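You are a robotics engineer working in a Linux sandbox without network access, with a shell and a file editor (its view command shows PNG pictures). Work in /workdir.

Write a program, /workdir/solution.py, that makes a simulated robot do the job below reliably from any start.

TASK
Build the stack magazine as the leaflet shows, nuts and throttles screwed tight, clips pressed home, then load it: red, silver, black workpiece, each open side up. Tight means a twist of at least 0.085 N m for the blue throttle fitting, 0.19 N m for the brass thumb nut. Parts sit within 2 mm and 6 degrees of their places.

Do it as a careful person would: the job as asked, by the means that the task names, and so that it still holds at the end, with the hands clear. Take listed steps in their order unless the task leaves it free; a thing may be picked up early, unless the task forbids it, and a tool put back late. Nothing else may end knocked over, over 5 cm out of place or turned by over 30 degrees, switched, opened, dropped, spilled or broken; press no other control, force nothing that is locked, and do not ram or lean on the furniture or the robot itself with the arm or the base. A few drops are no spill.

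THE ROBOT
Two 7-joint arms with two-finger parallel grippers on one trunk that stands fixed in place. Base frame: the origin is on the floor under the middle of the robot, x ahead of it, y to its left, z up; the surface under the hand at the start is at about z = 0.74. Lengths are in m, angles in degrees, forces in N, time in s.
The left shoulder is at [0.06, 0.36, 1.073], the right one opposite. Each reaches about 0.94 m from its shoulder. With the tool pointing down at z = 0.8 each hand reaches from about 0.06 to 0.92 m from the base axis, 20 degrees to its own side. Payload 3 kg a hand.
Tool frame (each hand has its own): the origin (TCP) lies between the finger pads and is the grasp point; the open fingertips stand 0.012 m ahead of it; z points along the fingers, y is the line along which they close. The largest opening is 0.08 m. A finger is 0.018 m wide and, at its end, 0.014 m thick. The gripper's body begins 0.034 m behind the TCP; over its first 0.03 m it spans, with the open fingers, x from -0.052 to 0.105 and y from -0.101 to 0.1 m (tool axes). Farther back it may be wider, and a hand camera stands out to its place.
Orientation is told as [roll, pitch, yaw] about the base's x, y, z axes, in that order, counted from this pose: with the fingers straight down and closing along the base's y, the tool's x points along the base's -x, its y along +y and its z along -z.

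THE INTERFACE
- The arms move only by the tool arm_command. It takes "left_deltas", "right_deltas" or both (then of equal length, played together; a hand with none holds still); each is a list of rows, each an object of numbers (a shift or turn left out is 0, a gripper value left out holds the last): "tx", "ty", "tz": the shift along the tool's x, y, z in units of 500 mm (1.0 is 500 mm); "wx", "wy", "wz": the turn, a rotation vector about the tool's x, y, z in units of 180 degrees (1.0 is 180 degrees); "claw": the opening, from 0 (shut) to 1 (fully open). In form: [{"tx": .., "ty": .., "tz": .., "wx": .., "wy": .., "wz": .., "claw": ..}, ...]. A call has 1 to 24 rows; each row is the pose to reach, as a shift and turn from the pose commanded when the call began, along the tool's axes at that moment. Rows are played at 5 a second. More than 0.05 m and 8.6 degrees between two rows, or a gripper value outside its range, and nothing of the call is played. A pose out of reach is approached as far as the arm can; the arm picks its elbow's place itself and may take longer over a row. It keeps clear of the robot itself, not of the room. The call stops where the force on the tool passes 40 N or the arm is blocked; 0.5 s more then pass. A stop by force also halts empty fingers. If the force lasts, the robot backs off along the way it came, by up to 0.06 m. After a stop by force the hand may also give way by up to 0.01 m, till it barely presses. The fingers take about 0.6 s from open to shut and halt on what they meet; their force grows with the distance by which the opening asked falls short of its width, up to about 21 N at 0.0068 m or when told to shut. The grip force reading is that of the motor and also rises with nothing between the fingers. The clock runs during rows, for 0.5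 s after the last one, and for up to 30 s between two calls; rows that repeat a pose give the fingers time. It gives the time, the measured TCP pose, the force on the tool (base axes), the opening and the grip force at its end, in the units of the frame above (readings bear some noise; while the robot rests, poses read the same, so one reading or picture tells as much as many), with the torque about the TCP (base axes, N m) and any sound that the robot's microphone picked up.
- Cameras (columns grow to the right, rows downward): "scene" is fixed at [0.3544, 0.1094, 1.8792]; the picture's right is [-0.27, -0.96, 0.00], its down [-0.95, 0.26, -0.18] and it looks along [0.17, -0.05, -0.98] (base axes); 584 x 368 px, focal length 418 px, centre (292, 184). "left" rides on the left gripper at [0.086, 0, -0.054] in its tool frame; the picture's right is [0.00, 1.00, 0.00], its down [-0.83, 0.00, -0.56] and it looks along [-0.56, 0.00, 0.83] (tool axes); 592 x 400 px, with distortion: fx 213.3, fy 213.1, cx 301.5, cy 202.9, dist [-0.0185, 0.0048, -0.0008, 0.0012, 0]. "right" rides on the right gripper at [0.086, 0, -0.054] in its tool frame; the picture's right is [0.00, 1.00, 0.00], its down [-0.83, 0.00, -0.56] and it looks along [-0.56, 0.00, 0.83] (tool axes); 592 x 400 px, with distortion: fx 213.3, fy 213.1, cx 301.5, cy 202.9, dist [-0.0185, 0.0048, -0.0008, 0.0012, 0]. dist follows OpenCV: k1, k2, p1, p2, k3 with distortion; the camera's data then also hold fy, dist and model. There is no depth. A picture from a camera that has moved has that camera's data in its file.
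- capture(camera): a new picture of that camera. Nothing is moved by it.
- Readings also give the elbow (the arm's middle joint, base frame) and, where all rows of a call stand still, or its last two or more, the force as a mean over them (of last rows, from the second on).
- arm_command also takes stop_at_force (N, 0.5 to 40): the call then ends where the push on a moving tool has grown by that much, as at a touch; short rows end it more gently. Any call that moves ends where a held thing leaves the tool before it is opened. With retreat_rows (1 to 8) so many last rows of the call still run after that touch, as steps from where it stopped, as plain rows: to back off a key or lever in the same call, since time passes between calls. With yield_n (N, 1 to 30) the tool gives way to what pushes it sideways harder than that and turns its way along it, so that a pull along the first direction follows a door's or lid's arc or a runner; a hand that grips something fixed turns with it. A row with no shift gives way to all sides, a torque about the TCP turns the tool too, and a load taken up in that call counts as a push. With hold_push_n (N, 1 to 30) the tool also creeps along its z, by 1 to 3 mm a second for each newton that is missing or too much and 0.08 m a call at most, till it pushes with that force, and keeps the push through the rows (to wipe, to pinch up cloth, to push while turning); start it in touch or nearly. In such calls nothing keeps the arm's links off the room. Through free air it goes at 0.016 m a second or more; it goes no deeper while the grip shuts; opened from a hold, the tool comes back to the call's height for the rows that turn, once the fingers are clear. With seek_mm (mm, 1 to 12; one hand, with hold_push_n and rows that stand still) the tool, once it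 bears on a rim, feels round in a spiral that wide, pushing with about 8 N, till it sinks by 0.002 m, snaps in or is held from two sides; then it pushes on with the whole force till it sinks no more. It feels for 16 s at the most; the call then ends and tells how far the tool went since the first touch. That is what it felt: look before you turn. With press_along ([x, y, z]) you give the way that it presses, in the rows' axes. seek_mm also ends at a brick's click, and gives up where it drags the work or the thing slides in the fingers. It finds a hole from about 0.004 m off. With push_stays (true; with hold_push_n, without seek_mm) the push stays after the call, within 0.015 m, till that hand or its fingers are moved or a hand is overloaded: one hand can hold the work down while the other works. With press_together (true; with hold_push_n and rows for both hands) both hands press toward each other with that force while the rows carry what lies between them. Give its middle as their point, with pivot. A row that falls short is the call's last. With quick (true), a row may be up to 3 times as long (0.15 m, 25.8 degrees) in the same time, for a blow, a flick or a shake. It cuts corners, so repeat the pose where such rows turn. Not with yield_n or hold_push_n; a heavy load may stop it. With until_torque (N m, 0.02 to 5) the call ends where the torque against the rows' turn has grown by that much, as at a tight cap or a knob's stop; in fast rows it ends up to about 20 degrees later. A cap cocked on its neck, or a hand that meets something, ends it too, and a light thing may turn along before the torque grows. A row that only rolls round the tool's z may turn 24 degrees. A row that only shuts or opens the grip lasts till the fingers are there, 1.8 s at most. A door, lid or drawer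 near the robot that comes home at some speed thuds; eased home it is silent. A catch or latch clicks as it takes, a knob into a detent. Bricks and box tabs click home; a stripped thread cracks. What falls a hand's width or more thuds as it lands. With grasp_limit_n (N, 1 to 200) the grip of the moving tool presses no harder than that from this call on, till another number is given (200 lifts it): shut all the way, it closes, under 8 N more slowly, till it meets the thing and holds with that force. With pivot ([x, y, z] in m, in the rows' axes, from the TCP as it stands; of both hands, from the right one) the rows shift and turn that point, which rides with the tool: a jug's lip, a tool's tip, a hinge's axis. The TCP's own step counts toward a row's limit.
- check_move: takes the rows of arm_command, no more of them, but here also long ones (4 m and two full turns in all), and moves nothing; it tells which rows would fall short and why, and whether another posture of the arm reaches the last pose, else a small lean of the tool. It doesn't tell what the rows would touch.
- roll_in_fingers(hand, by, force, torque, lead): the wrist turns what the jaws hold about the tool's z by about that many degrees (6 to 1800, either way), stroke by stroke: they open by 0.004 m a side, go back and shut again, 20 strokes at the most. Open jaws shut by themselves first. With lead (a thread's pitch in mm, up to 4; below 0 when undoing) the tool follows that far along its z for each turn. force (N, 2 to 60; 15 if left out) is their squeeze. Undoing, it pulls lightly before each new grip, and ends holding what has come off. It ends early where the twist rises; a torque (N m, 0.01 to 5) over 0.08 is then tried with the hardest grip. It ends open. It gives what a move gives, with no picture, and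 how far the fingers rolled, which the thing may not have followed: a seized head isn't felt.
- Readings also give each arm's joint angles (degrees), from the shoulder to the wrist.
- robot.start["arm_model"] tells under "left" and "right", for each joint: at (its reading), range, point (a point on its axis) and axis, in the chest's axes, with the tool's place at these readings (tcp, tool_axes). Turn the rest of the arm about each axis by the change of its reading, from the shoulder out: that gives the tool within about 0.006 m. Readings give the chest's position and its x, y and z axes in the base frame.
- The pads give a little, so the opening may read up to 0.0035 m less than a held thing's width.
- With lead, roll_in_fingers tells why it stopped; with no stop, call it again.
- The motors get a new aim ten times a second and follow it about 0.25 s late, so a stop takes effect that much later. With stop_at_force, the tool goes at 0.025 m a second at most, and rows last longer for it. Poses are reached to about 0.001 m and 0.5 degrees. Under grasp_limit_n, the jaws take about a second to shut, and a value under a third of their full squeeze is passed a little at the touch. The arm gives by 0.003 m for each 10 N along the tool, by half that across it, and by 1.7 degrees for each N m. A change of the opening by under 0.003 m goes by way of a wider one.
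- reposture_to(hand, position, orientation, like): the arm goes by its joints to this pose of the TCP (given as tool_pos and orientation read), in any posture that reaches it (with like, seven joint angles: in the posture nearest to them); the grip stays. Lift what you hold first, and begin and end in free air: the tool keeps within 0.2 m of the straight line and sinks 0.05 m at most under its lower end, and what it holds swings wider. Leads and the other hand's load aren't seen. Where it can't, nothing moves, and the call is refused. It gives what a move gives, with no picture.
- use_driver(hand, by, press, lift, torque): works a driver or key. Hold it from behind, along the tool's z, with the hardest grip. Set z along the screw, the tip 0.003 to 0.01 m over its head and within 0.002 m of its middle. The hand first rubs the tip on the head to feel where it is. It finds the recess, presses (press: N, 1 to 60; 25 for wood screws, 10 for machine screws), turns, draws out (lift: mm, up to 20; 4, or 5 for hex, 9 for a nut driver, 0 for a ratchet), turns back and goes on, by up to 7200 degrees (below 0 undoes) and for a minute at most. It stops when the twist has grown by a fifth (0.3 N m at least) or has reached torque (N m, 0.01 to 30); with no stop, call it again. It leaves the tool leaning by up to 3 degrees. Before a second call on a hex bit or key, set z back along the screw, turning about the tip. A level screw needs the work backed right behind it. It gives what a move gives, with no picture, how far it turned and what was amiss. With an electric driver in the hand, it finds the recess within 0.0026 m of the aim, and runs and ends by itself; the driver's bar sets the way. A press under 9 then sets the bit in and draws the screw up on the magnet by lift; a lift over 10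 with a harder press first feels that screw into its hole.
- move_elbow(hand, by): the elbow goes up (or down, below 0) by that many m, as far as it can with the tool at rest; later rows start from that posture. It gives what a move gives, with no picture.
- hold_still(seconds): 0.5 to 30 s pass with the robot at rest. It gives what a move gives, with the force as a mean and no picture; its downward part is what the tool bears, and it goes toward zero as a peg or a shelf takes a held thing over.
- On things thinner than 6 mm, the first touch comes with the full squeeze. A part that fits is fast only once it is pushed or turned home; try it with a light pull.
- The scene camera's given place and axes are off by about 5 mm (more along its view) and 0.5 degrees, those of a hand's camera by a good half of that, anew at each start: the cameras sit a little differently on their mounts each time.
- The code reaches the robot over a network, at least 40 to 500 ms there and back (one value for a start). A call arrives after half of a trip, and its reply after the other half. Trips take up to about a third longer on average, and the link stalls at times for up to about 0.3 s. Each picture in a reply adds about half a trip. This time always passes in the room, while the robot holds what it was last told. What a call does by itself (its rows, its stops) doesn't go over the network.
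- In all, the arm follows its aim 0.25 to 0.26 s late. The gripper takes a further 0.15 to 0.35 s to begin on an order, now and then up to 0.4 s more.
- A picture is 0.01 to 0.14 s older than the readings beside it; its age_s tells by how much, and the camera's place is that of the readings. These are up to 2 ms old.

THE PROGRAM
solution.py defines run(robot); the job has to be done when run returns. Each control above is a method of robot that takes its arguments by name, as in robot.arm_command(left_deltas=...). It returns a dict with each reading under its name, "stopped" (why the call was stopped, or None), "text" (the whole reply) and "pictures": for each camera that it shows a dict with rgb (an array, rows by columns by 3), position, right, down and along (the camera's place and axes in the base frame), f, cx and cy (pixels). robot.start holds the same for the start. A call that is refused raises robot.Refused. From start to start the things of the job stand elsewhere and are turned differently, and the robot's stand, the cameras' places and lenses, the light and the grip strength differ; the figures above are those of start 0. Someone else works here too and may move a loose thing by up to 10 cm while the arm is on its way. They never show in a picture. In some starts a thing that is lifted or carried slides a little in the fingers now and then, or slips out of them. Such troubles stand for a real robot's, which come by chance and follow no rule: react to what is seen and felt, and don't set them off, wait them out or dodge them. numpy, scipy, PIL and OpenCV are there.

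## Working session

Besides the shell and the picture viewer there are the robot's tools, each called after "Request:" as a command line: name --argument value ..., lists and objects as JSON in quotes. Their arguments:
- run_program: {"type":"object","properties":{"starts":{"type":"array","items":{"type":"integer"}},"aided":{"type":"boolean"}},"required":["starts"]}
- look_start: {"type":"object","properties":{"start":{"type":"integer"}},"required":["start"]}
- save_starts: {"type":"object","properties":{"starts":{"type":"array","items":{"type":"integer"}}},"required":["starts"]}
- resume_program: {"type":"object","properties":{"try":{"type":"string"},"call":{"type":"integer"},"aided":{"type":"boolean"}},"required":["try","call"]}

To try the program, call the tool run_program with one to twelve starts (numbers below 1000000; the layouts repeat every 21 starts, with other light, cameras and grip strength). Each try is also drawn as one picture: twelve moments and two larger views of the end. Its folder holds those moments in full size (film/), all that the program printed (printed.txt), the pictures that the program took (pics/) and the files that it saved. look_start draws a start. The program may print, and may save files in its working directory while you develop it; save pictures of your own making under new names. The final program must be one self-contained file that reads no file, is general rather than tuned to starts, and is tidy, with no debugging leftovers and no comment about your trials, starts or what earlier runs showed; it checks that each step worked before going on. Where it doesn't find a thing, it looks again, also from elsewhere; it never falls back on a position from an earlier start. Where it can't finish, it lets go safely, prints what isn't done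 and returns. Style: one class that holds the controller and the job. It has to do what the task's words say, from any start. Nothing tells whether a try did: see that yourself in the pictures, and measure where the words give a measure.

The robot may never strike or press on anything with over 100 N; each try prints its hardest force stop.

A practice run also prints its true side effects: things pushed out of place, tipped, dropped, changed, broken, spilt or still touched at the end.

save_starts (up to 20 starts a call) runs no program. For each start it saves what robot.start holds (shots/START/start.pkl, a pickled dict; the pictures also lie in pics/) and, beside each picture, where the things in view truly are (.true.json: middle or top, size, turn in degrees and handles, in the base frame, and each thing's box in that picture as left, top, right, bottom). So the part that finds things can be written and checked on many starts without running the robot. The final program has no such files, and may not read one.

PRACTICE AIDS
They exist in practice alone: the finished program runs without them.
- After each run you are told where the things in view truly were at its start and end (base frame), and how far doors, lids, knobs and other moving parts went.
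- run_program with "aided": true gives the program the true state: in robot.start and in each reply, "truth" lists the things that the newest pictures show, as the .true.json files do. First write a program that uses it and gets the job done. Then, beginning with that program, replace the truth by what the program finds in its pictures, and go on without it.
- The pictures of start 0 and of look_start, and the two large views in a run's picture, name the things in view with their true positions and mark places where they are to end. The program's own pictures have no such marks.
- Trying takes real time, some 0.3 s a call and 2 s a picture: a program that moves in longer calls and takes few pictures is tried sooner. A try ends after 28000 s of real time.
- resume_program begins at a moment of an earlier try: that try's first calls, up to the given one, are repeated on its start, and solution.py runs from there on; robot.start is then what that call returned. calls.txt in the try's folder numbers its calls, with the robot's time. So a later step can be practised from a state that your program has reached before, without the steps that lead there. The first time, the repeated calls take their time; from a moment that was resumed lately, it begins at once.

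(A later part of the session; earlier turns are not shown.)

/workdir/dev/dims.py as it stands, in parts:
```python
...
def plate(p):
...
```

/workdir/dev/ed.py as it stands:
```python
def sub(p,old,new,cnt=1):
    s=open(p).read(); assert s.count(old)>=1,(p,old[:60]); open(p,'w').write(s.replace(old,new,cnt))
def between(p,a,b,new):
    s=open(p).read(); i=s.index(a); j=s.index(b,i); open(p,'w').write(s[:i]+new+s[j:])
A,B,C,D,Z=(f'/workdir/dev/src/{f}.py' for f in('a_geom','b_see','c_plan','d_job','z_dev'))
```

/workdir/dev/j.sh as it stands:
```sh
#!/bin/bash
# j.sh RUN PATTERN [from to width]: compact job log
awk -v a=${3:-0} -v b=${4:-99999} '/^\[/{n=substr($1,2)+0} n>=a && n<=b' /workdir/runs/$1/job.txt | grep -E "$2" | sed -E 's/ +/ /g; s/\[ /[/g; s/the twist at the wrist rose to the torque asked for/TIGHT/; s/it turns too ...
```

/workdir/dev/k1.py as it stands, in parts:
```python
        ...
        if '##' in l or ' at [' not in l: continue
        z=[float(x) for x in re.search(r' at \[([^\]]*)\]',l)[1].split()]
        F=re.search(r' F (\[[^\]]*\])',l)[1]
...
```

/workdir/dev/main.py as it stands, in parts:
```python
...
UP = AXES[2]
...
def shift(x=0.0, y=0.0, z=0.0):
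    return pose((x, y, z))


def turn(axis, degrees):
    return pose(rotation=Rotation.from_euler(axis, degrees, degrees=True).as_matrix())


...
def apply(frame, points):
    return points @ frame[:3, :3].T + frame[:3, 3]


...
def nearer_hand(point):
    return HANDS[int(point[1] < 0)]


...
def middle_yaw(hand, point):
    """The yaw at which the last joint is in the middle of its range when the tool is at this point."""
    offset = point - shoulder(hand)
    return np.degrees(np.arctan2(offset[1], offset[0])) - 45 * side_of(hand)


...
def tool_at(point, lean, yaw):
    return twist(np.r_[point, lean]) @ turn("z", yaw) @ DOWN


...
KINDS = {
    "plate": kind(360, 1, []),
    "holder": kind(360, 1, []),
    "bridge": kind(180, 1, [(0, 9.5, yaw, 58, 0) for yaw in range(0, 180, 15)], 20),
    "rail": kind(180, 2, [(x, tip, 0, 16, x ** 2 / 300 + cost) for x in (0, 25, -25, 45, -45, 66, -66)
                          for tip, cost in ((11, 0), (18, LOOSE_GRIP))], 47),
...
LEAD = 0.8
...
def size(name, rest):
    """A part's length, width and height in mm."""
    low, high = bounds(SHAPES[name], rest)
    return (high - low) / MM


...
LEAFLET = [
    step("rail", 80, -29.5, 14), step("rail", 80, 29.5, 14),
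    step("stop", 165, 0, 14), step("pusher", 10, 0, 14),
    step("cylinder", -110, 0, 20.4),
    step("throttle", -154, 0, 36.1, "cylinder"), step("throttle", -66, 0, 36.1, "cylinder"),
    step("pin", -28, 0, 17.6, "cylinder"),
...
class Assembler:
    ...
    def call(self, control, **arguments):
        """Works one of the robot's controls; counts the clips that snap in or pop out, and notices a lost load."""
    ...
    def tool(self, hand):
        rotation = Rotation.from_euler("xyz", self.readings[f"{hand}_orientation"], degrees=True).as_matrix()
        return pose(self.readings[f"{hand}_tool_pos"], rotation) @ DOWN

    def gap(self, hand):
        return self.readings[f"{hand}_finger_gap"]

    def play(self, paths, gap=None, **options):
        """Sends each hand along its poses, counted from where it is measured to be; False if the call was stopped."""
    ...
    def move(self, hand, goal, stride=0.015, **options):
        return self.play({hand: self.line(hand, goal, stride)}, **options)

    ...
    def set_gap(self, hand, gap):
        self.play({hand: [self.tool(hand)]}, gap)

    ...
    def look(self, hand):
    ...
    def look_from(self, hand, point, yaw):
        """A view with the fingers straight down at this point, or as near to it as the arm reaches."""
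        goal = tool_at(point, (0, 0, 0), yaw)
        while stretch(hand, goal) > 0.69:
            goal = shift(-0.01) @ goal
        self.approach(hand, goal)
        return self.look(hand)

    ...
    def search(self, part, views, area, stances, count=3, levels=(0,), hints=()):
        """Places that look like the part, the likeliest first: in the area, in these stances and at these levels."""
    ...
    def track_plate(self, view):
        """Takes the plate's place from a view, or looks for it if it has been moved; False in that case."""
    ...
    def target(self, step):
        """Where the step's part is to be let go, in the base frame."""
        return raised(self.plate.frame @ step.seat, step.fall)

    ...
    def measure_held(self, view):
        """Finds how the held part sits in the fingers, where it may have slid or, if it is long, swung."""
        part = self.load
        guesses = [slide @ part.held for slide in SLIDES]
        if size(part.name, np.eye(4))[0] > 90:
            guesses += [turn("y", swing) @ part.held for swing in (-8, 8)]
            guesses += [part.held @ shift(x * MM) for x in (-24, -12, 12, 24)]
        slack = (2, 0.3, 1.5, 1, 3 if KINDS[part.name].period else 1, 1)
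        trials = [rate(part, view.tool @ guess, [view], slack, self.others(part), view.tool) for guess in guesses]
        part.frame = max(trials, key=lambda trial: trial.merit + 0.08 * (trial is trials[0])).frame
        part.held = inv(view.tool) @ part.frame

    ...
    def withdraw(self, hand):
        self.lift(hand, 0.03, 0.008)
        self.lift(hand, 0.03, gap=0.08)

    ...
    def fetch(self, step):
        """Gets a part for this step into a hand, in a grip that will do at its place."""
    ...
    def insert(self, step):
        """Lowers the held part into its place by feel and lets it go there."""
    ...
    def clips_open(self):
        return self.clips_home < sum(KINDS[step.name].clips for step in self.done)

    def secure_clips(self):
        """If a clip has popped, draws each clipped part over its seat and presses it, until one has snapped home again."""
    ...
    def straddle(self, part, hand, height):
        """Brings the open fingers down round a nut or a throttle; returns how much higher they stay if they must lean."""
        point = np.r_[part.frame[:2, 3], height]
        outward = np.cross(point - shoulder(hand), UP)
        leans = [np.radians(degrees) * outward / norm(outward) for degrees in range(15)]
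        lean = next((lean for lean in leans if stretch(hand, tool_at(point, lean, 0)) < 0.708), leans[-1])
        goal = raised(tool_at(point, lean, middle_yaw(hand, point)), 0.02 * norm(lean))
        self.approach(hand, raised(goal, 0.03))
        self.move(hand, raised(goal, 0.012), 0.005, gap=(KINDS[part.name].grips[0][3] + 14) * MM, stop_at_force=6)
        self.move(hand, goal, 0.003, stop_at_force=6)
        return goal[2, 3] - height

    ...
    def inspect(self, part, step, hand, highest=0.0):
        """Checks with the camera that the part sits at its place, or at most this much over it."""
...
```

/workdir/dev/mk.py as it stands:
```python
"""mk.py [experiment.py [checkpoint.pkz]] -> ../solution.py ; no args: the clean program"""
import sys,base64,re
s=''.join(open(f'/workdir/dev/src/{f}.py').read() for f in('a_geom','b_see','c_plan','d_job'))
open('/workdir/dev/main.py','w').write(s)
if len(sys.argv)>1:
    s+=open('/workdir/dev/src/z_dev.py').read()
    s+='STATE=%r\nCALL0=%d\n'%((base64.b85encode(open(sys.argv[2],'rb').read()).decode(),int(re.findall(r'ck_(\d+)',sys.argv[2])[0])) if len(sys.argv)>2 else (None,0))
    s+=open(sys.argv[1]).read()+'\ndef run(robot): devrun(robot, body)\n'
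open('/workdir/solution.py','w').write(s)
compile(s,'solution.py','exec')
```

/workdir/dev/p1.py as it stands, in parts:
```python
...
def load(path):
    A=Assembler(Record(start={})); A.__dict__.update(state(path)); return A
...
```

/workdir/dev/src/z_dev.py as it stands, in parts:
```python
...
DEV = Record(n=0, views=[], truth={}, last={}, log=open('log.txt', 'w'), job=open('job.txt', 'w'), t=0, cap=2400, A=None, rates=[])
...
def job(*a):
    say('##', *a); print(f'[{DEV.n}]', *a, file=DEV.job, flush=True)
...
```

```bash
cd /workdir/runs; for r in 017* 018* 019* 020*; do grep -h 'roll ' $r/log.txt | grep -v '##' | sed -E 's/.*by.: ([0-9]+), (.force.: [0-9]+, )?.torque.: ([0-9.]+).*gap ([0-9.]+) [0-9.]+ (.*)\| q.*/\1 \2 \3 \5/; s/the twist at the wrist rose to the torque asked for/TIGHT/; s/fingers rolled: //; s/strokes: //' | cut -c1-110 | tr '\n' '|' | cut -c1-700; echo " <$r"; done | grep -v '^ <' | head -20
```

```text
1440  0.125 1032.0 9 stopped: TIGHT |1440  0.125 heard: pop 890.0 7 stopped: it has come off its thread and is still held |1440  0.125 184.0 5 stopped: TIGHT |1440  0.25 1070.0 7 |1440  0.25 900.0 6 |1440  0.25 900.0 6 |1440  0.25 900.0 6 |1440  0.25 208.0 4 stopped: it turns too hard, or the strokes slip, at about 0.21 N m |1440  0.25 890.0 6 |1440  0.25 900.0 6 |1440  0.25 900.0 6 |1440  0.25 900.0 6 |1440  0.25 900.0 6 |1440  0.25 1070.0 7 |1440  0.25 900.0 6 |1440  0.25 605.0 8 stopped: it turns too hard, or the strokes slip, at about 0.22 N m |1440  0.25 990.0 7 |1440  0.25 900.0 6 |1440  0.25 1070.0 7 |1440  0.25 785.0 7 stopped: it turns too hard, or the strokes slip, at about 0.24 N 
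1440  0.125 1080.0 7 |1440  0.125 174.0 5 stopped: TIGHT |1440  0.125 1070.0 7 |1440  0.125 721.0 7 |1440  0.125 411.0 7 |1440  0.125 569.0 7 |1440  0.125 232.0 9 stopped: the arm has no room for the strokes |1440  0.125 342.0 8 |1440  0.125 459.0 7 |1440  0.125 539.0 6 |1440  0.125 586.0 9 stopped: TIGHT |1440  0.25 1070.0 7 |1440  0.25 900.0 6 |1440  0.25 900.0 6 |1440  0.25 900.0 6 |1440  0.25 900.0 6 |1440  0.25 890.0 6 |1440  0.25 900.0 6 |1440  0.25 900.0 6 |1440  0.25 900.0 6 |1440  0.25 95.0 3 stopped: TIGHT |1440  0.25 1050.0 7 |1440  0.25 900.0 6 |1440  0.25 463.0 5 stopped: TIGHT |
720  0.115 720.0 5 |720  0.115 354.0 5 stopped: TIGHT |720  0.115 2.0 2 stopped: TIGHT |720  0.115 720.0 6 |720  0.115 313.0 4 stopped: TIGHT |720  0.115 2.0 2 stopped: TIGHT |300  0.161 300.0 3 |720  0.24 720.0 6 |720  0.24 720.0 6 |720  0.24 720.0 6 |720  0.24 720.0 6 |720  0.24 710.0 7 stopped: TIGHT |720  0.24 78.0 3 stopped: TIGHT |
720  0.115 720.0 5 |720  0.115 323.0 4 stopped: TIGHT |720  0.115 2.0 2 stopped: TIGHT |720  0.115 720.0 5 |720  0.115 heard: pop 355.0 5 stopped: TIGHT |720  0.115 2.0 2 stopped: TIGHT |300  0.161 300.0 3 |720  0.24 720.0 5 |720  0.24 720.0 5 |720  0.24 720.0 5 |720  0.24 720.0 5 |720  0.24 720.0 5 |720  0.24 720.0 6 |720  0.24 720.0 6 |720  0.24 720.0 6 |720  0.24 720.0 6 |720  0.24 390.0 5 stopped: TIGHT |720  0.24 720.0 6 |720  0.24 720.0 6 |720  0.24 720.0 6 |720  0.24 720.0 6 |720  0.24 720.0 6 |720  0.24 720.0 6 |720  0.24 720.0 6 |720  0.24 720.0 6 |720  0.24 720.0 5 |720  0.24 720.0 5 |720  0.24 720.0 5 |720  0.24 720.0 5 |720  0.24 720.0 5 |720  0.24 720.0 5 |720  0.24 720.0 5 |720
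720  0.115 720.0 6 |720  0.115 372.0 5 stopped: TIGHT |720  0.115 64.0 2 stopped: TIGHT |720  0.115 720.0 6 |720  0.115 354.0 5 stopped: TIGHT |720  0.115 352.0 9 |720  0.115 43.0 2 stopped: TIGHT |720  0.115 49.0 2 stopped: TIGHT |300  0.161 300.0 4 |
720  0.115 720.0 6 |720  0.115 345.0 5 stopped: TIGHT |720  0.115 2.0 2 stopped: TIGHT |720  0.115 720.0 6 |720  0.115 334.0 5 stopped: TIGHT |720  0.115 2.0 2 stopped: TIGHT |300  0.161 300.0 3 |720  0.24 720.0 6 |720  0.24 720.0 6 |720  0.24 720.0 6 |720  0.24 720.0 6 |720  0.24 720.0 6 |720  0.24 720.0 6 |720  0.24 720.0 6 |720  0.24 720.0 6 |720  0.24 720.0 6 |720  0.24 370.0 5 stopped: TIGHT |720  0.24 720.0 6 |720  0.24 720.0 7 |720  0.24 294.0 4 stopped: TIGHT |720  0.24 720.0 5 |720  0.24 720.0 5 |720  0.24 720.0 5 |720  0.24 720.0 5 |720  0.24 720.0 5 |720  0.24 0.0 0 stopped: the jaws are shut, and hold nothing |720  0.24 0.0 0 stopped: the jaws are shut, and hold nothing |720  0.2
720  0.115 720.0 6 |720  0.115 344.0 5 stopped: TIGHT |720  0.115 2.0 2 stopped: TIGHT |720  0.115 720.0 6 |720  0.115 344.0 5 stopped: TIGHT |720  0.115 2.0 2 stopped: TIGHT |300  0.161 300.0 5 |720  0.24 720.0 6 |720  0.24 720.0 6 |720  0.24 720.0 6 |720  0.24 406.0 5 stopped: TIGHT |720  0.24 720.0 6 |720  0.24 165.0 5 stopped: TIGHT |720  0.24 720.0 5 |720  0.24 720.0 7 |720  0.24 720.0 5 |720  0.24 428.0 7 stopped: TIGHT |720  0.24 720.0 5 |720  0.24 720.0 5 |720  0.24 720.0 5 |720  0.24 720.0 5 |720  0.24 720.0 6 |720  0.24 157.0 5 stopped: TIGHT |720  0.24 720.0 5 |720  0.24 720.0 6 |720  0.24 0.0 0 stopped: the jaws are shut, and hold nothing |720  0.24 0.0 0 stopped: the jaws are sh
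1080 'force': 60,  0.21 1080.0 7 |1080 'force': 60,  0.21 340.0 3 stopped: the grip shut on nothing |200 'force': 60,  0.2 0.0 0 stopped: the jaws are shut, and hold nothing |200 'force': 60,  0.22 0.0 0 stopped: the jaws are shut, and hold nothing |
1080 'force': 60,  0.21 1080.0 7 |1080 'force': 60,  0.21 880.0 6 |200 'force': 60,  0.2 200.0 3 |200 'force': 60,  0.22 27.0 2 stopped: TIGHT |
720 'force': 60,  0.11 720.0 6 |720 'force': 60,  0.11 302.0 4 stopped: TIGHT |720 'force': 60,  0.11 1.0 2 stopped: TIGHT |720 'force': 60,  0.11 720.0 6 |720 'force': 60,  0.11 344.0 5 stopped: TIGHT |720 'force': 60,  0.11 2.0 2 stopped: TIGHT |200 'force': 60,  0.165 2.0 2 stopped: TIGHT |720 'force': 60,  0.21 720.0 6 |720 'force': 60,  0.21 720.0 6 |720 'force': 60,  0.21 720.0 6 |720 'force': 60,  0.21 11.0 2 stopped: TIGHT |720 'force': 60,  0.21 1.0 2 stopped: TIGHT |720 'force': 60,  0.21 720.0 6 |720 'force': 60,  0.21 720.0 6 |720 'force': 60,  0.21 720.0 6 |720 'force': 60,  0.21 11.0 2 stopped: TIGHT |720 'force': 60,  0.21 1.0 2 stopped: TIGHT |200 'force': 60,  0.315 8.0 2 st
720 'force': 60,  0.11 720.0 6 |720 'force': 60,  0.11 303.0 4 stopped: TIGHT |720 'force': 60,  0.11 1.0 2 stopped: TIGHT |720 'force': 60,  0.11 720.0 6 |720 'force': 60,  0.11 302.0 4 stopped: TIGHT |720 'force': 60,  0.11 1.0 2 stopped: TIGHT |200 'force': 60,  0.165 2.0 2 stopped: TIGHT |720 'force': 60,  0.21 720.0 6 |720 'force': 60,  0.21 720.0 6 |720 'force': 60,  0.21 720.0 6 |720 'force': 60,  0.21 12.0 2 stopped: TIGHT |720 'force': 60,  0.21 2.0 2 stopped: TIGHT |720 'force': 60,  0.21 720.0 6 |720 'force': 60,  0.21 720.0 6 |720 'force': 60,  0.21 720.0 6 |720 'force': 60,  0.21 11.0 2 stopped: TIGHT |720 'force': 60,  0.21 2.0 2 stopped: TIGHT |200 'force': 60,  0.315 200.0 3 
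720 'force': 60,  0.11 720.0 6 |720 'force': 60,  0.11 303.0 4 stopped: TIGHT |720 'force': 60,  0.11 1.0 2 stopped: TIGHT |720 'force': 60,  0.11 720.0 6 |720 'force': 60,  0.11 344.0 5 stopped: TIGHT |720 'force': 60,  0.11 2.0 2 stopped: TIGHT |200 'force': 60,  0.165 heard: pop 2.0 2 stopped: TIGHT |720 'force': 60,  0.21 720.0 6 |720 'force': 60,  0.21 720.0 6 |720 'force': 60,  0.21 720.0 6 |720 'force': 60,  0.21 1.0 2 stopped: TIGHT |720 'force': 60,  0.21 1.0 2 stopped: TIGHT |720 'force': 60,  0.21 720.0 6 |720 'force': 60,  0.21 720.0 6 |720 'force': 60,  0.21 720.0 6 |720 'force': 60,  0.21 2.0 2 stopped: TIGHT |720 'force': 60,  0.21 8.0 2 stopped: TIGHT |200 'force': 60,  0.315
720 'force': 60,  0.11 720.0 6 |720 'force': 60,  0.11 355.0 5 stopped: TIGHT |720 'force': 60,  0.11 2.0 2 stopped: TIGHT |720 'force': 60,  0.11 heard: pop 720.0 6 |720 'force': 60,  0.11 345.0 5 stopped: TIGHT |720 'force': 60,  0.11 2.0 2 stopped: TIGHT |200 'force': 60,  0.165 2.0 2 stopped: TIGHT |720 'force': 60,  0.21 720.0 6 |720 'force': 60,  0.21 720.0 6 |720 'force': 60,  0.21 720.0 6 |720 'force': 60,  0.21 11.0 2 stopped: TIGHT |720 'force': 60,  0.21 1.0 2 stopped: TIGHT |720 'force': 60,  0.21 720.0 6 |720 'force': 60,  0.21 720.0 6 |720 'force': 60,  0.21 720.0 6 |720 'force': 60,  0.21 9.0 2 stopped: TIGHT |720 'force': 60,  0.21 1.0 2 stopped: TIGHT |200 'force': 60,  0.31
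```

```bash
cd /workdir/dev; cat > x2.py <<'E'
def body(A):
    step = LEAFLET[len(A.done)]
    part = A.fetch(step); A.insert(step); A.inspect(part, step, part.hand, KINDS[step.name].thread)
    kind, hand, seat = KINDS[part.name], nearer_hand(part.frame[:3, 3]), A.target(step)[2, 3]
    def show(tag):
        r = A.readings
        job(tag, f"{r['time']:.1f}", (A.tool(hand)[:3, 3] - part.frame[:3, 3]) * 1e3, round(r[hand + '_orientation'][2]), 'F', r[hand + '_ft_force'], round(A.gap(hand) * 1e3, 1), A.clips_home)
    for how in ('lim5', 'roll5', 'lim200', 'roll60'):
        for yaw in (-90, 0):
            for off in (0.002, -0.002):
                A.straddle(part, hand, seat + kind.turn_at + kind.thread / 2)
                goal = tool_at(np.r_[part.frame[:2, 3], seat + kind.turn_at + kind.thread / 2], (0, 0, 0), yaw) @ shift(y=off)
                A.move(hand, goal); A.move(hand, goal, gap=0.025); show(f'{how} {yaw} open')
                if how.startswith('lim'):
                    A.play({hand: [A.tool(hand)]}, 0, grasp_limit_n=int(how[3:])); show('   shut')
                    A.play({hand: [A.tool(hand)]}, 0, grasp_limit_n=200); show('   hard')
                else:
                    A.call("roll_in_fingers", hand=hand, by=20, force=int(how[4:]), torque=kind.torque, lead=LEAD); show('   rolled')
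                A.set_gap(hand, 0.03); A.withdraw(hand)
                A.secure_clips()
                point = A.target(step)[:3, 3]
                A.look_from(hand, point + UP * 0.09, middle_yaw(hand, point)); A.inspect(part, step, hand, kind.thread)
                part.frame = A.plate.frame @ step.seat
E
python mk.py x2.py ../runs/028_start93/ck_209.pkz
```

```text
(no output)
```

Request:
resume_program --try "028_start93" --call 209 --aided true

```text
start 93: the program ran to its end; ended at 954 s after 232 calls; force stops 0; side effects: none; picture: runs/032_start93/film.png
truly, at the start (base frame, m): feeder base plate middle [0.7, -0.025, 0.771], turned -90.0 degrees; gold guide rail middle [0.732, 0.306, 0.753], turned -89.0 degrees; gold guide rail middle [0.856, 0.306, 0.753], turned -26.0 degrees; white pusher middle [0.584, 0.214, 0.751], turned 168.0 degrees; orange link pin middle [0.512, -0.027, 0.756], turned -61.0 degrees; red end stop middle [0.486, 0.222, 0.756], turned 80.0 degrees; blue tube bridge middle [0.777, -0.281, 0.75], turned -97.0 degrees; clear magazine tube middle [0.662, -0.274, 0.775], turned -88.0 degrees; red workpiece middle [0.902, -0.401, 0.752], turned -25.0 degrees; silver workpiece middle [0.57, -0.242, 0.752], turned 145.0 degrees; black workpiece middle [0.497, -0.227, 0.752], turned 125.0 degrees; push cylinder middle [0.518, 0.327, 0.751], turned -47.0 degrees; blue throttle fitting middle [0.487, 0.1, 0.757], turned 36.0 degrees; blue throttle fitting middle [0.528, -0.158, 0.757], turned -97.0 degrees; black reed switch middle [0.578, -0.036, 0.772], turned -100.0 degrees; black reed switch middle [0.57, -0.081, 0.772], turned -100.0 degrees
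truly, at the end (base frame, m): feeder base plate middle [0.698, -0.023, 0.771], turned -89.0 degrees; gold guide rail middle [0.669, -0.103, 0.767], turned -89.0 degrees; gold guide rail middle [0.729, -0.103, 0.767], turned -90.0 degrees; white pusher middle [0.699, -0.033, 0.765], turned -90.0 degrees; orange link pin middle [0.512, -0.027, 0.756], turned -61.0 degrees; red end stop middle [0.7, -0.188, 0.77], turned -89.0 degrees; blue tube bridge middle [0.777, -0.281, 0.75], turned -97.0 degrees; clear magazine tube middle [0.582, -0.31, 0.775], turned -88.0 degrees; red workpiece middle [0.902, -0.401, 0.752], turned -25.0 degrees; silver workpiece middle [0.57, -0.242, 0.752], turned 145.0 degrees; black workpiece middle [0.497, -0.227, 0.752], turned 125.0 degrees; push cylinder middle [0.697, 0.07, 0.771], turned -90.0 degrees; blue throttle fitting middle [0.697, 0.131, 0.793], turned 55.0 degrees; blue throttle fitting middle [0.697, 0.043, 0.795], turned 130.0 degrees; black reed switch middle [0.578, -0.036, 0.772], turned -100.0 degrees; black reed switch middle [0.57, -0.081, 0.772], turned -100.0 degrees
```

```bash
cd /workdir/dev; ./j.sh 032_start93 'open|shut|hard|rolled|heard|!|pop' 226 999 110
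```

```text
[230] lim5 -90 open 592.3 [1.9 -0.2 23.7] -90 F [-0.7, -1.0, -0.1] 25.1 1
[231] shut 594.2 [0. -0.3 23.6] -90 F [-4.8, 0.0, 0.4] 17.3 1
[232] hard 595.5 [0. -0.3 23.6] -90 F [-3.8, -0.5, -0.6] 17.0 1
[243] lim5 -90 open 611.1 [-1.6 -0.8 24.6] -90 F [0.1, 0.2, 0.0] 25.3 1
[244] shut 613.0 [-0.4 -0.3 24.7] -90 F [3.3, -2.1, -0.8] 17.4 1
[245] hard 614.4 [-0.3 -0.3 24.8] -90 F [4.2, -0.4, -0.2] 16.8 1
[256] lim5 0 open 631.1 [-0.9 1.6 23.8] 0 F [-0.6, -0.6, 0.3] 25.1 1
[257] heard pop
[257] shut 633.2 [-0.8 0.3 24.1] 0 F [0.3, -3.1, -0.1] 17.6 0
[258] hard 634.5 [-0.5 0.3 24.1] 0 F [-1.0, -3.1, 1.1] 16.5 0
[265] heard snap
[277] lim5 0 open 668.0 [-0.8 -1.6 24.1] 0 F [0.5, 0.3, -0.4] 27.6 1
[278] shut 670.1 [-0.7 -0.2 24. ] 0 F [-2.1, 5.0, 1.2] 17.4 1
[279] hard 671.4 [-0.6 -0.1 24. ] 0 F [-1.6, 2.3, 0.5] 16.7 1
[290] roll5 -90 open 688.0 [1.4 -0.2 25. ] -90 F [0.2, -0.1, -0.1] 24.3 1
[291] rolled 693.9 [0.5 -0.4 25.8] -110 F [0.9, -0.5, -0.2] 28.4 1
[302] roll5 -90 open 709.8 [-2. -2. 25.3] -90 F [-0.7, -0.4, -0.3] 25.1 1
[303] rolled 715.7 [-0.8 -1.2 25.8] -110 F [0.6, -0.1, -0.6] 28.4 1
[314] roll5 0 open 734.0 [-0.7 2.4 25. ] 0 F [0.1, 0.3, 0.8] 25.5 1
[315] rolled 739.8 [-1. 0.3 24.9] -20 F [-0.5, 0.3, 0.0] 28.5 1
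[326] roll5 0 open 757.8 [0.4 -2.1 24.6] 0 F [-0.7, 1.0, 0.3] 25.3 1
[327] rolled 763.6 [0.5 -0.5 24.3] -20 F [-0.5, 0.2, 0.1] 28.5 1
[338] lim200 -90 open 780.2 [2.8 0.4 24.1] -90 F [0.3, -0.3, 1.0] 24.7 1
[339] shut 781.5 [1.8 0.3 23.5] -90 F [-3.1, 0.5, 0.7] 16.8 1
[340] hard 782.3 [1.8 0.3 23.5] -90 F [-3.7, 1.2, 0.3] 16.8 1
[351] lim200 -90 open 797.3 [-1.9 -0.7 25.3] -90 F [0.0, -0.6, -0.7] 39.2 1
[352] shut 798.4 [-1.2 -0.4 25.3] -90 F [2.6, 0.6, 0.5] 16.4 1
[353] hard 799.2 [-1.3 -0.4 25.3] -90 F [2.6, 0.9, 0.8] 16.4 1
[364] lim200 0 open 816.5 [0.2 1.7 25.3] 0 F [0.4, 0.5, 0.6] 24.8 1
[365] heard pop
[365] shut 817.8 [0.1 0.8 25.2] 0 F [-0.1, -2.5, 0.2] 16.8 0
[366] hard 818.6 [0.1 0.8 25.2] 0 F [0.4, -2.6, 0.5] 16.8 0
[373] heard snap
[385] lim200 0 open 851.1 [0.4 -1.6 24.5] 0 F [-0.1, 0.4, 1.0] 24.4 1
[386] shut 852.4 [0.2 -0.4 24.5] 0 F [-3.1, 5.7, 1.1] 16.4 1
[387] hard 853.3 [0.2 -0.4 24.5] 0 F [-2.3, 5.1, 1.6] 16.4 1
[398] roll60 -90 open 870.8 [2.6 0.2 24.7] -90 F [0.2, -0.4, -1.1] 24.9 1
[399] rolled 876.1 [1.5 0. 25.1] -110 F [0.3, -0.5, -0.3] 27.7 1
[410] roll60 -90 open 893.5 [-2.8 -0.4 25. ] -90 F [-0.4, 0.3, 0.1] 25.3 1
[411] rolled 898.7 [-1.8 -0.1 25.3] -110 F [0.1, 0.1, -0.6] 27.7 1
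[422] roll60 0 open 916.4 [-0.2 2.6 24.7] 0 F [0.3, 0.4, 0.7] 24.7 1
[423] rolled 921.7 [-0.6 0.8 25. ] -20 F [0.2, 0.2, 0.0] 27.9 1
[434] roll60 0 open 940.2 [-0.4 -2.1 24.4] 0 F [0.4, -0.3, 0.3] 25.1 1
[435] rolled 945.5 [-0.1 -0.7 24.7] -20 F [0.0, 0.1, 0.1] 27.8 1
```

```bash
cd /workdir/dev
cat > x2.py <<'E'
def body(A):
    step = LEAFLET[len(A.done)]
    part = A.fetch(step); A.insert(step); A.inspect(part, step, part.hand, KINDS[step.name].thread)
    kind, hand, seat = KINDS[part.name], nearer_hand(part.frame[:3, 3]), A.target(step)[2, 3]
    def again(st):
        A.set_gap(hand, 0.03); A.withdraw(hand); A.secure_clips()
        point = A.target(step)[:3, 3]
        A.look_from(hand, point + UP * 0.09, middle_yaw(hand, point)); A.track_plate(A.look(hand))
    for st, ways in ((step, ((-1, 0, 0), (1, 0, 0), (0, 1, 0), (0, 0, 1), (-1, 0, 0))), (A.done[-1], ((-1, 0, 0), (1, 0, 0), (0, 0, 1)))):
        for way in ways:
            part.frame = A.plate.frame @ st.seat
            A.straddle(part, hand, seat + kind.turn_at + kind.thread / 2)
            A.play({hand: [A.tool(hand)]}, 0, grasp_limit_n=3); A.play({hand: [A.tool(hand)]}, 0, grasp_limit_n=200)
            d, t0, F = A.plate.frame[:3, :3] @ way, A.tool(hand), []
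            for k in range(10):
                A.play({hand: [shift(*d * 0.0004) @ A.tool(hand)] * 2})
                F.append((round(float((A.tool(hand) - t0)[:3, 3] @ d * 1e3), 1), round(float(-np.array(A.readings[hand + '_ft_force']) @ d), 1), round(-A.readings[hand + '_ft_force'][2], 1)))
                if A.clips_open(): break
            job('TEST', round(st.seat[0, 3] * 1e3), way, 'POP' if A.clips_open() else 'held', F[-5:])
            again(st)
    for force in (3, 6, 3, 6, 3, 6, 3, 6):
        part.frame = A.plate.frame @ step.seat
        A.straddle(part, hand, seat + kind.turn_at + kind.thread / 2)
        goal = tool_at(np.r_[part.frame[:2, 3], seat + kind.turn_at + kind.thread / 2], (0, 0, 0), 0) @ shift(y=0.0018)
        A.move(hand, goal); A.move(hand, goal, gap=0.025); off = (A.tool(hand) - part.frame)[:2, 3] * 1e3
        y0 = [v for k, v in DEV.truth.items() if 'throttle' in k][0][-2:]
        A.call("roll_in_fingers", hand=hand, by=60, force=force, torque=kind.torque, lead=LEAD)
        job('TEST roll', force, off, 'POP' if A.clips_open() else 'held', [y[2] for y in y0])
        again(step)
E
python mk.py x2.py ../runs/028_start93/ck_209.pkz
```

```text
(no output)
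```

Request:
resume_program --try "028_start93" --call 209 --aided true

```text
start 93: the program ran to its end; ended at 1136 s after 360 calls; force stops 0; side effects: none; picture: runs/033_start93/film.png
truly, at the start (base frame, m): feeder base plate middle [0.7, -0.025, 0.771], turned -90.0 degrees; gold guide rail middle [0.732, 0.306, 0.753], turned -89.0 degrees; gold guide rail middle [0.856, 0.306, 0.753], turned -26.0 degrees; white pusher middle [0.584, 0.214, 0.751], turned 168.0 degrees; orange link pin middle [0.512, -0.027, 0.756], turned -61.0 degrees; red end stop middle [0.486, 0.222, 0.756], turned 80.0 degrees; blue tube bridge middle [0.777, -0.281, 0.75], turned -97.0 degrees; clear magazine tube middle [0.662, -0.274, 0.775], turned -88.0 degrees; red workpiece middle [0.902, -0.401, 0.752], turned -25.0 degrees; silver workpiece middle [0.57, -0.242, 0.752], turned 145.0 degrees; black workpiece middle [0.497, -0.227, 0.752], turned 125.0 degrees; push cylinder middle [0.518, 0.327, 0.751], turned -47.0 degrees; blue throttle fitting middle [0.487, 0.1, 0.757], turned 36.0 degrees; blue throttle fitting middle [0.528, -0.158, 0.757], turned -97.0 degrees; black reed switch middle [0.578, -0.036, 0.772], turned -100.0 degrees; black reed switch middle [0.57, -0.081, 0.772], turned -100.0 degrees
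truly, at the end (base frame, m): feeder base plate middle [0.699, -0.024, 0.771], turned -90.0 degrees; gold guide rail middle [0.669, -0.104, 0.767], turned -90.0 degrees; gold guide rail middle [0.729, -0.104, 0.767], turned -90.0 degrees; white pusher middle [0.7, -0.036, 0.765], turned -90.0 degrees; orange link pin middle [0.512, -0.027, 0.756], turned -61.0 degrees; red end stop middle [0.7, -0.189, 0.77], turned -89.0 degrees; blue tube bridge middle [0.777, -0.281, 0.75], turned -97.0 degrees; clear magazine tube middle [0.582, -0.31, 0.775], turned -88.0 degrees; red workpiece middle [0.902, -0.401, 0.752], turned -25.0 degrees; silver workpiece middle [0.57, -0.242, 0.752], turned 145.0 degrees; black workpiece middle [0.497, -0.227, 0.752], turned 125.0 degrees; push cylinder middle [0.698, 0.069, 0.771], turned -90.0 degrees; blue throttle fitting middle [0.698, 0.13, 0.793], turned 54.0 degrees; blue throttle fitting middle [0.698, 0.042, 0.795], turned -173.0 degrees; black reed switch middle [0.578, -0.036, 0.772], turned -100.0 degrees; black reed switch middle [0.57, -0.081, 0.772], turned -100.0 degrees
```

```bash
cd /workdir/dev; ./j.sh 033_start93 'TEST|!' 226 999 170
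```

```text
[238] TEST -66 (-1, 0, 0) POP [(0.1, 3.8, -0.6), (0.1, 4.1, -0.9), (0.1, 7.4, -0.2), (0.2, 6.8, 0.1), (1.1, 5.9, -0.7)]
[267] TEST -66 (1, 0, 0) held [(0.5, 4.4, 0.2), (0.4, 5.2, -0.7), (0.4, 5.3, -0.5), (0.4, 5.3, 0.3), (0.4, 8.0, -2.0)]
[288] TEST -66 (0, 1, 0) held [(0.5, 3.5, -2.0), (0.6, 5.0, -3.3), (0.6, 8.6, -4.6), (0.6, 7.6, -5.0), (0.7, 7.8, -3.6)]
[309] TEST -66 (0, 0, 1) held [(3.8, -0.1, -0.1), (4.5, -0.6, -0.6), (4.0, 0.1, 0.1), (4.0, 0.9, 0.9), (5.0, 0.9, 0.9)]
[330] TEST -66 (-1, 0, 0) held [(0.0, 2.6, -2.6), (0.0, 4.5, -0.3), (0.0, 5.4, -0.0), (0.0, 4.9, 0.1), (0.7, 4.5, -0.7)]
[350] TEST -154 (-1, 0, 0) POP [(0.1, 6.1, -0.1), (0.1, 5.1, 0.1), (0.1, 6.0, -0.5), (0.1, 7.0, -0.0), (1.5, 5.7, 0.1)]
[379] TEST -154 (1, 0, 0) held [(0.1, 4.9, -1.1), (0.1, 6.5, -0.7), (0.1, 6.3, -1.2), (0.1, 6.7, -3.7), (0.2, 8.5, -0.8)]
[395] TEST -154 (0, 0, 1) POP [(0.1, 3.5, 3.5), (0.1, 4.1, 4.1), (0.1, 7.6, 7.6), (0.1, 6.7, 6.7), (5.6, -2.4, -2.4)]
[423] TEST roll 3 [0.8 1.6] POP [55.0, -81.0]
[451] TEST roll 6 [0.6 2.5] POP [55.0, -138.0]
[479] TEST roll 3 [-0.5 2.5] POP [55.0, 161.0]
[499] TEST roll 6 [-0.6 2.1] held [55.0, 109.0]
[511] TEST roll 3 [0.3 2.1] POP [55.0, 50.0]
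[531] TEST roll 6 [-0.2 2.4] POP [55.0, -3.0]
[551] TEST roll 3 [0.3 1.4] held [54.0, -63.0]
[563] TEST roll 6 [-0.1 2.7] held [54.0, -113.0]
```

```bash
cd /workdir/dev; export OMP_NUM_THREADS=1 OPENBLAS_NUM_THREADS=1
python - <<'E'
from ed import *
sub(D,'''        """Brings the open fingers down round a nut or a throttle; returns how much higher they stay if they must lean."""
        point = np.r_[part.frame[:2, 3], height]
''','''        """Brings the open fingers down round a nut or a throttle; returns how much higher they stay if they must lean.

        At a throttle they keep a little toward the end stop, as a pull the other way levers the cylinder out of its clips.
        """
        point = np.r_[part.frame[:2, 3], height] + 0.0012 * self.plate.frame[:3, 0] * (part.name == "throttle")
''')
E
cat h4.py | head -40; grep -c . ../runs/028_start85/job.txt; python - <<'E'
import pickle
D=pickle.load(open('/workdir/runs/028_start85/dev.pkl','rb'))
print([ (k,len(v)) for k,v in D['truth'].items()][:6]); print([t for t in D['truth']['white pusher'] if 95<t[0]<112])
E
```

```text
"""collects held views + truth -> held.pkl"""
from off import *
import glob
KEY={'pin':'link pin','throttle':'throttle','nut':'nut','reed':'reed','sensor':'sensor','stop':'stop','rail':'rail','cylinder':'cylinder','pusher':'pusher','bridge':'bridge','tube':'magazine tube','red workpiece':'red work','silver workpiece':'silver','black workpiece':'black work'}
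out=[]
for r in sorted(sum((glob.glob(f'../runs/{p}_*') for p in sys.argv[1:]),[])):
    run=r[8:]
    try: D=pickle.load(open(r+'/dev.pkl','rb'))
    except Exception: continue
    views={v['n']:v for v in D['views']}; first=True; spot=False
    for l in open(r+'/job.txt'):
        if ' plan ' in l: spot='->' in l
        if 'picked gap' in l: first=True
        m=re.match(r'\[(\d+)\]\s+held ([a-z ]+?) s',l)
        if not m or not first or spot: continue
        first=False; n=int(m[1]); nm=m[2]; tcp=views[n]['tool'][:3,3]
        T=[t for k,h in D['truth'].items() if KEY[nm] in k for t in h if t[0]==n and norm(np.array(t[1])-tcp)<.08]
        if not T: continue
        t=min(T,key=lambda t:norm(np.array(t[1])-tcp))
        if min(t[3],180-t[3])>3: continue
        out.append(dict(run=run,name=nm,view=views[n],mount=D['mounts'][views[n]['hand']],tone=D['tones'][views[n]['hand']],truth=t))
pickle.dump(out,open('held.pkl','wb')); print(len(out))
218
[('feeder base plate', 410), ('gold guide rail', 820), ('white pusher', 410), ('orange link pin', 410), ('red end stop', 410), ('blue tube bridge', 410)]
[(96, [0.65, 0.369, 0.776], 24.0, 0), (97, [0.668, 0.033, 0.83], -91.0, 1), (98, [0.669, 0.033, 0.813], -91.0, 1), (99, [0.669, 0.033, 0.813], -91.0, 1), (100, [0.668, 0.032, 0.8], -91.0, 0), (101, [0.67, 0.032, 0.795], -91.0, 0), (102, [0.67, 0.032, 0.792], -91.0, 1), (103, [0.671, 0.032, 0.792], -91.0, 1), (104, [0.668, 0.033, 0.766], -91.0, 2), (105, [0.668, 0.032, 0.77], -91.0, 2), (106, [0.668, 0.032, 0.77], -91.0, 2), (107, [0.67, 0.032, 0.77], -91.0, 2), (108, [0.67, 0.032, 0.77], -91.0, 2), (109, [0.669, 0.031, 0.769], -90.0, 2), (110, [0.67, 0.031, 0.766], -90.0, 2), (111, [0.669, 0.031, 0.765], -90.0, 0)]
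```

```bash
cd /workdir/dev; export OMP_NUM_THREADS=1 OPENBLAS_NUM_THREADS=1; cat > h10.py <<'E'
"""true tilt of long parts in held views; fit variants"""
from off import *
import glob
KEY={'rail':'rail','cylinder':'cylinder','pusher':'pusher','bridge':'bridge'}
from collections import Counter
C=Counter()
for r in sorted(glob.glob('../runs/02[0168]_*')):
    try: D=pickle.load(open(r+'/dev.pkl','rb'))
    except Exception: continue
    views={v['n']:v for v in D['views']}
    for l in open(r+'/job.txt'):
        m=re.match(r'\[(\d+)\]\s+held ([a-z ]+?) s',l)
        if not m or m[2] not in KEY: continue
        n=int(m[1]); nm=m[2]; tcp=views[n]['tool'][:3,3]
        T=[t for k,h in D['truth'].items() if KEY[nm] in k for t in h if t[0]==n and norm(np.array(t[1])-tcp)<.1]
        if not T: continue
        t=min(T,key=lambda t:norm(np.array(t[1])-tcp)); C[nm,min(t[3],180-t[3])]+=1
        if 3<t[3]<80: print(r[8:],t[3],re.sub(' +',' ',l.strip())[:90])
print(sorted(C.items()))
E
python h10.py
```

```text
020_start26 4 [78] held rail s0.50 c0.96 d [-0.1 -0.4 -1.7 -0.2 2.1 -0.3]
020_start26 8 [96] held rail s0.59 c0.98 #6 d [ 4.7 0.1 0.5 0.1 -7.9 0. ]
020_start26 8 [156] held rail s0.52 c1.00 #2 d [-3.2 -0.4 -7. -0.6 7.7 -0.5]
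021_start57 4 [170] held cylinder s0.36 c0.97 d [ 0.1 0.1 0.3 1.6 0.1 -0.1]
026_start65 12 [83] held rail s0.42 c0.84 #4 d [3.7 0.3 2.3 0.1 0.5 0.3]
026_start65 25 [92] held rail s0.31 c0.79 d [-2.1 -0. -1.1 0.5 0.7 -0.3]
026_start65 25 [102] held rail s0.36 c0.78 d [-0.4 0.1 -0.2 0.1 0.2 0. ]
[(('bridge', 0), 29), (('bridge', 1), 5), (('cylinder', 0), 34), (('cylinder', 1), 4), (('cylinder', 3), 1), (('cylinder', 4), 1), (('pusher', 0), 59), (('pusher', 1), 15), (('pusher', 2), 3), (('pusher', 3), 1), (('rail', 0), 118), (('rail', 1), 39), (('rail', 2), 3), (('rail', 3), 1), (('rail', 4), 1), (('rail', 8), 2), (('rail', 12), 2), (('rail', 25), 2), (('rail', 89), 2), (('rail', 90), 3)]
```

```bash
cd /workdir/dev; export OMP_NUM_THREADS=1 OPENBLAS_NUM_THREADS=1; python - <<'E'
from ed import *
sub(D,'if size(part.name, np.eye(4))[0] > 90:\n            guesses += [turn','if size(part.name, np.eye(4))[0] > 120:\n            guesses += [turn')
E
cat > h11.py <<'E'
"""where slips happened, relative to pick place and plate"""
from off import *
import glob
for r in sorted(glob.glob('../runs/0[1-9]*_*')):
    try: L=open(r+'/job.txt').read().split('\n'); G={int(l[1:l.index(']')]):l for l in open(r+'/log.txt') if l[0]=='[' and ' at [' in l and '##' not in l}
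    except Exception: continue
    plate=None;pick=None
    for i,l in enumerate(L):
        m=re.search(r'survey.*plate \[([^\]]*)\] (-?\d+)',l)
        if m: plate=shift(*np.array(m[1].split(),float)/1e3)@turn('z',float(m[2]))
        if 'picked gap' in l and 'not' not in l: pick=int(l[1:l.index(']')])
        if re.search('!! call the .* slipped|left the tool',l) and 'slipped' in l and plate is not None:
            n=int(l[1:l.index(']')]); P=lambda n:np.array(re.search(r' at \[([^\]]*)\]',G[n])[1].split(),float)/1e3
            loc=next((x for x in L[i:i+6] if 'located' in x),'')
            m=re.search(r'located ([a-z ]+) \[([^\]]*)\] (-?\d+)( tilt \d+)?',loc)
            print(r[8:],l.split('the ')[1].split(' slip')[0],'calls after pick',n-pick,'moved',round(norm(P(n)-P(pick))*1e3),'tool',np.round(apply(inv(plate),P(n))*1e3),'->',(np.round(apply(inv(plate),np.array(m[2].split(),float)/1e3)*1e3),m[4]) if m else '')
E
python h11.py
```

```text
017_start13 pusher calls after pick 18 moved 104 tool [-345. -212.   45.] -> (array([-360., -198.,    0.]), None)
017_start14 rail calls after pick 1 moved 189 tool [-118.  -31.   76.] -> (array([-227.,  -29.,   36.]), ' tilt 173')
018_start0 nut calls after pick 1 moved 56 tool [ 92. -69.  92.] -> (array([ 72., -94.,   0.]), None)
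018_start0 nut calls after pick 15 moved 6 tool [ 70. -95.  53.] -> (array([ 28., -70.,  21.]), ' tilt 178')
018_start13 rail calls after pick 1 moved 1 tool [-319.  189.   52.] -> (array([-321.,  192.,    8.]), ' tilt 90')
018_start3 nut calls after pick 1 moved 85 tool [ 112. -211.   78.] -> (array([ -11., -263.,   42.]), ' tilt 176')
018_start4 bridge calls after pick 16 moved 679 tool [374. 127.  49.] -> (array([371., 126.,   0.]), None)
019_start10 rail calls after pick 1 moved 226 tool [ 84. -29. 102.] -> Traceback (most recent call last):
  File "/workdir/dev/h11.py", line 16, in <module>
    print(r[8:],l.split('the ')[1].split(' slip')[0],'calls after pick',n-pick,'moved',round(norm(P(n)-P(pick))*1e3),'tool',np.round(apply(inv(plate),P(n))*1e3),'->',(np.round(apply(inv(plate),np.array(m[2].split(),float)/1e3)*1e3),m[4]) if m else '')
                                                                        ~^~~~~
TypeError: unsupported operand type(s) for -: 'int' and 'NoneType'
```

```bash
cd /workdir/dev; export OMP_NUM_THREADS=1 OPENBLAS_NUM_THREADS=1; sed -i "s/and plate is not None:/and plate is not None and pick:/" h11.py; python h11.py | tail -n +8 | sed -E 's/array//; s/ +/ /g; s/calls after pick/c/; s/, None//'
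```

```text
019_start10 rail c 1 moved 226 tool [ 84. -29. 102.] -> 
020_start37 rail c 1 moved 90 tool [ -89. -176. 71.] -> (([-149., -213., 8.]), ' tilt 92')
020_start39 rail c 1 moved 135 tool [-331. 67. 67.] -> (([-328., 179., 3.]))
021_start48 stop c 16 moved 107 tool [-186. -127. 45.] -> (([ 548., -157., 0.]))
021_start50 stop c 1 moved 186 tool [ 41. -98. 80.] -> (([ -12., -110., 13.]))
021_start50 pusher c 19 moved 406 tool [-298. 178. 54.] -> (([-309., 179., 0.]))
021_start50 pin c 1 moved 194 tool [-29. -46. 79.] -> (([-37., -64., 7.]), ' tilt 91')
021_start57 sensor c 1 moved 206 tool [-166. -151. 51.] -> (([-222., -152., 12.]), ' tilt 90')
021_start61 rail c 18 moved 288 tool [-381. 163. 54.] -> (([-344., 193., 0.]))
026_start65 rail c 1 moved 107 tool [139. -88. 83.] -> (([ 168., -131., 0.]))
026_start65 rail c 14 moved 50 tool [ 167. -131. 47.] -> (([ 168., -132., 0.]))
026_start69 sensor c 1 moved 132 tool [-129. -191. 53.] -> (([-239., -217., 12.]), ' tilt 90')
026_start81 rail c 1 moved 301 tool [-70. -25. 84.] -> (([-169., 9., 34.]), ' tilt 81')
026_start81 rail c 1 moved 96 tool [ 22. -103. 61.] -> (([ -54., -120., 8.]), ' tilt 88')
026_start82 rail c 1 moved 199 tool [156. -59. 84.] -> (([ 80., -28., 42.]), ' tilt 123')
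026_start82 rail c 47 moved 231 tool [ 97. -33. 68.] -> (([ 180., -103., 6.]), ' tilt 4')
026_start82 throttle c 18 moved 118 tool [-307. -228. 52.] -> (([-307., -228., 0.]))
026_start82 black workpiece c 23 moved 82 tool [ 187. -178. 51.] -> (([ 185., -183., 0.]))
026_start82 black workpiece c 24 moved 82 tool [ 187. -178. 50.] -> (([ 185., -183., 0.]))
027_start0 red workpiece c 1 moved 86 tool [ -1. -2. 151.] -> 
028_start100 pusher c 1 moved 174 tool [-97. -16. 71.] -> (([-138., -83., 0.]))
028_start100 reed c 1 moved 301 tool [-129. -0. 105.] -> (([-111., -37., 14.]))
028_start93 rail c 1 moved 313 tool [-19. 25. 71.] -> (([-131., 33., 14.]))
028_start93 rail c 18 moved 235 tool [-330. 156. 50.] -> (([-331., 155., 0.]))
```

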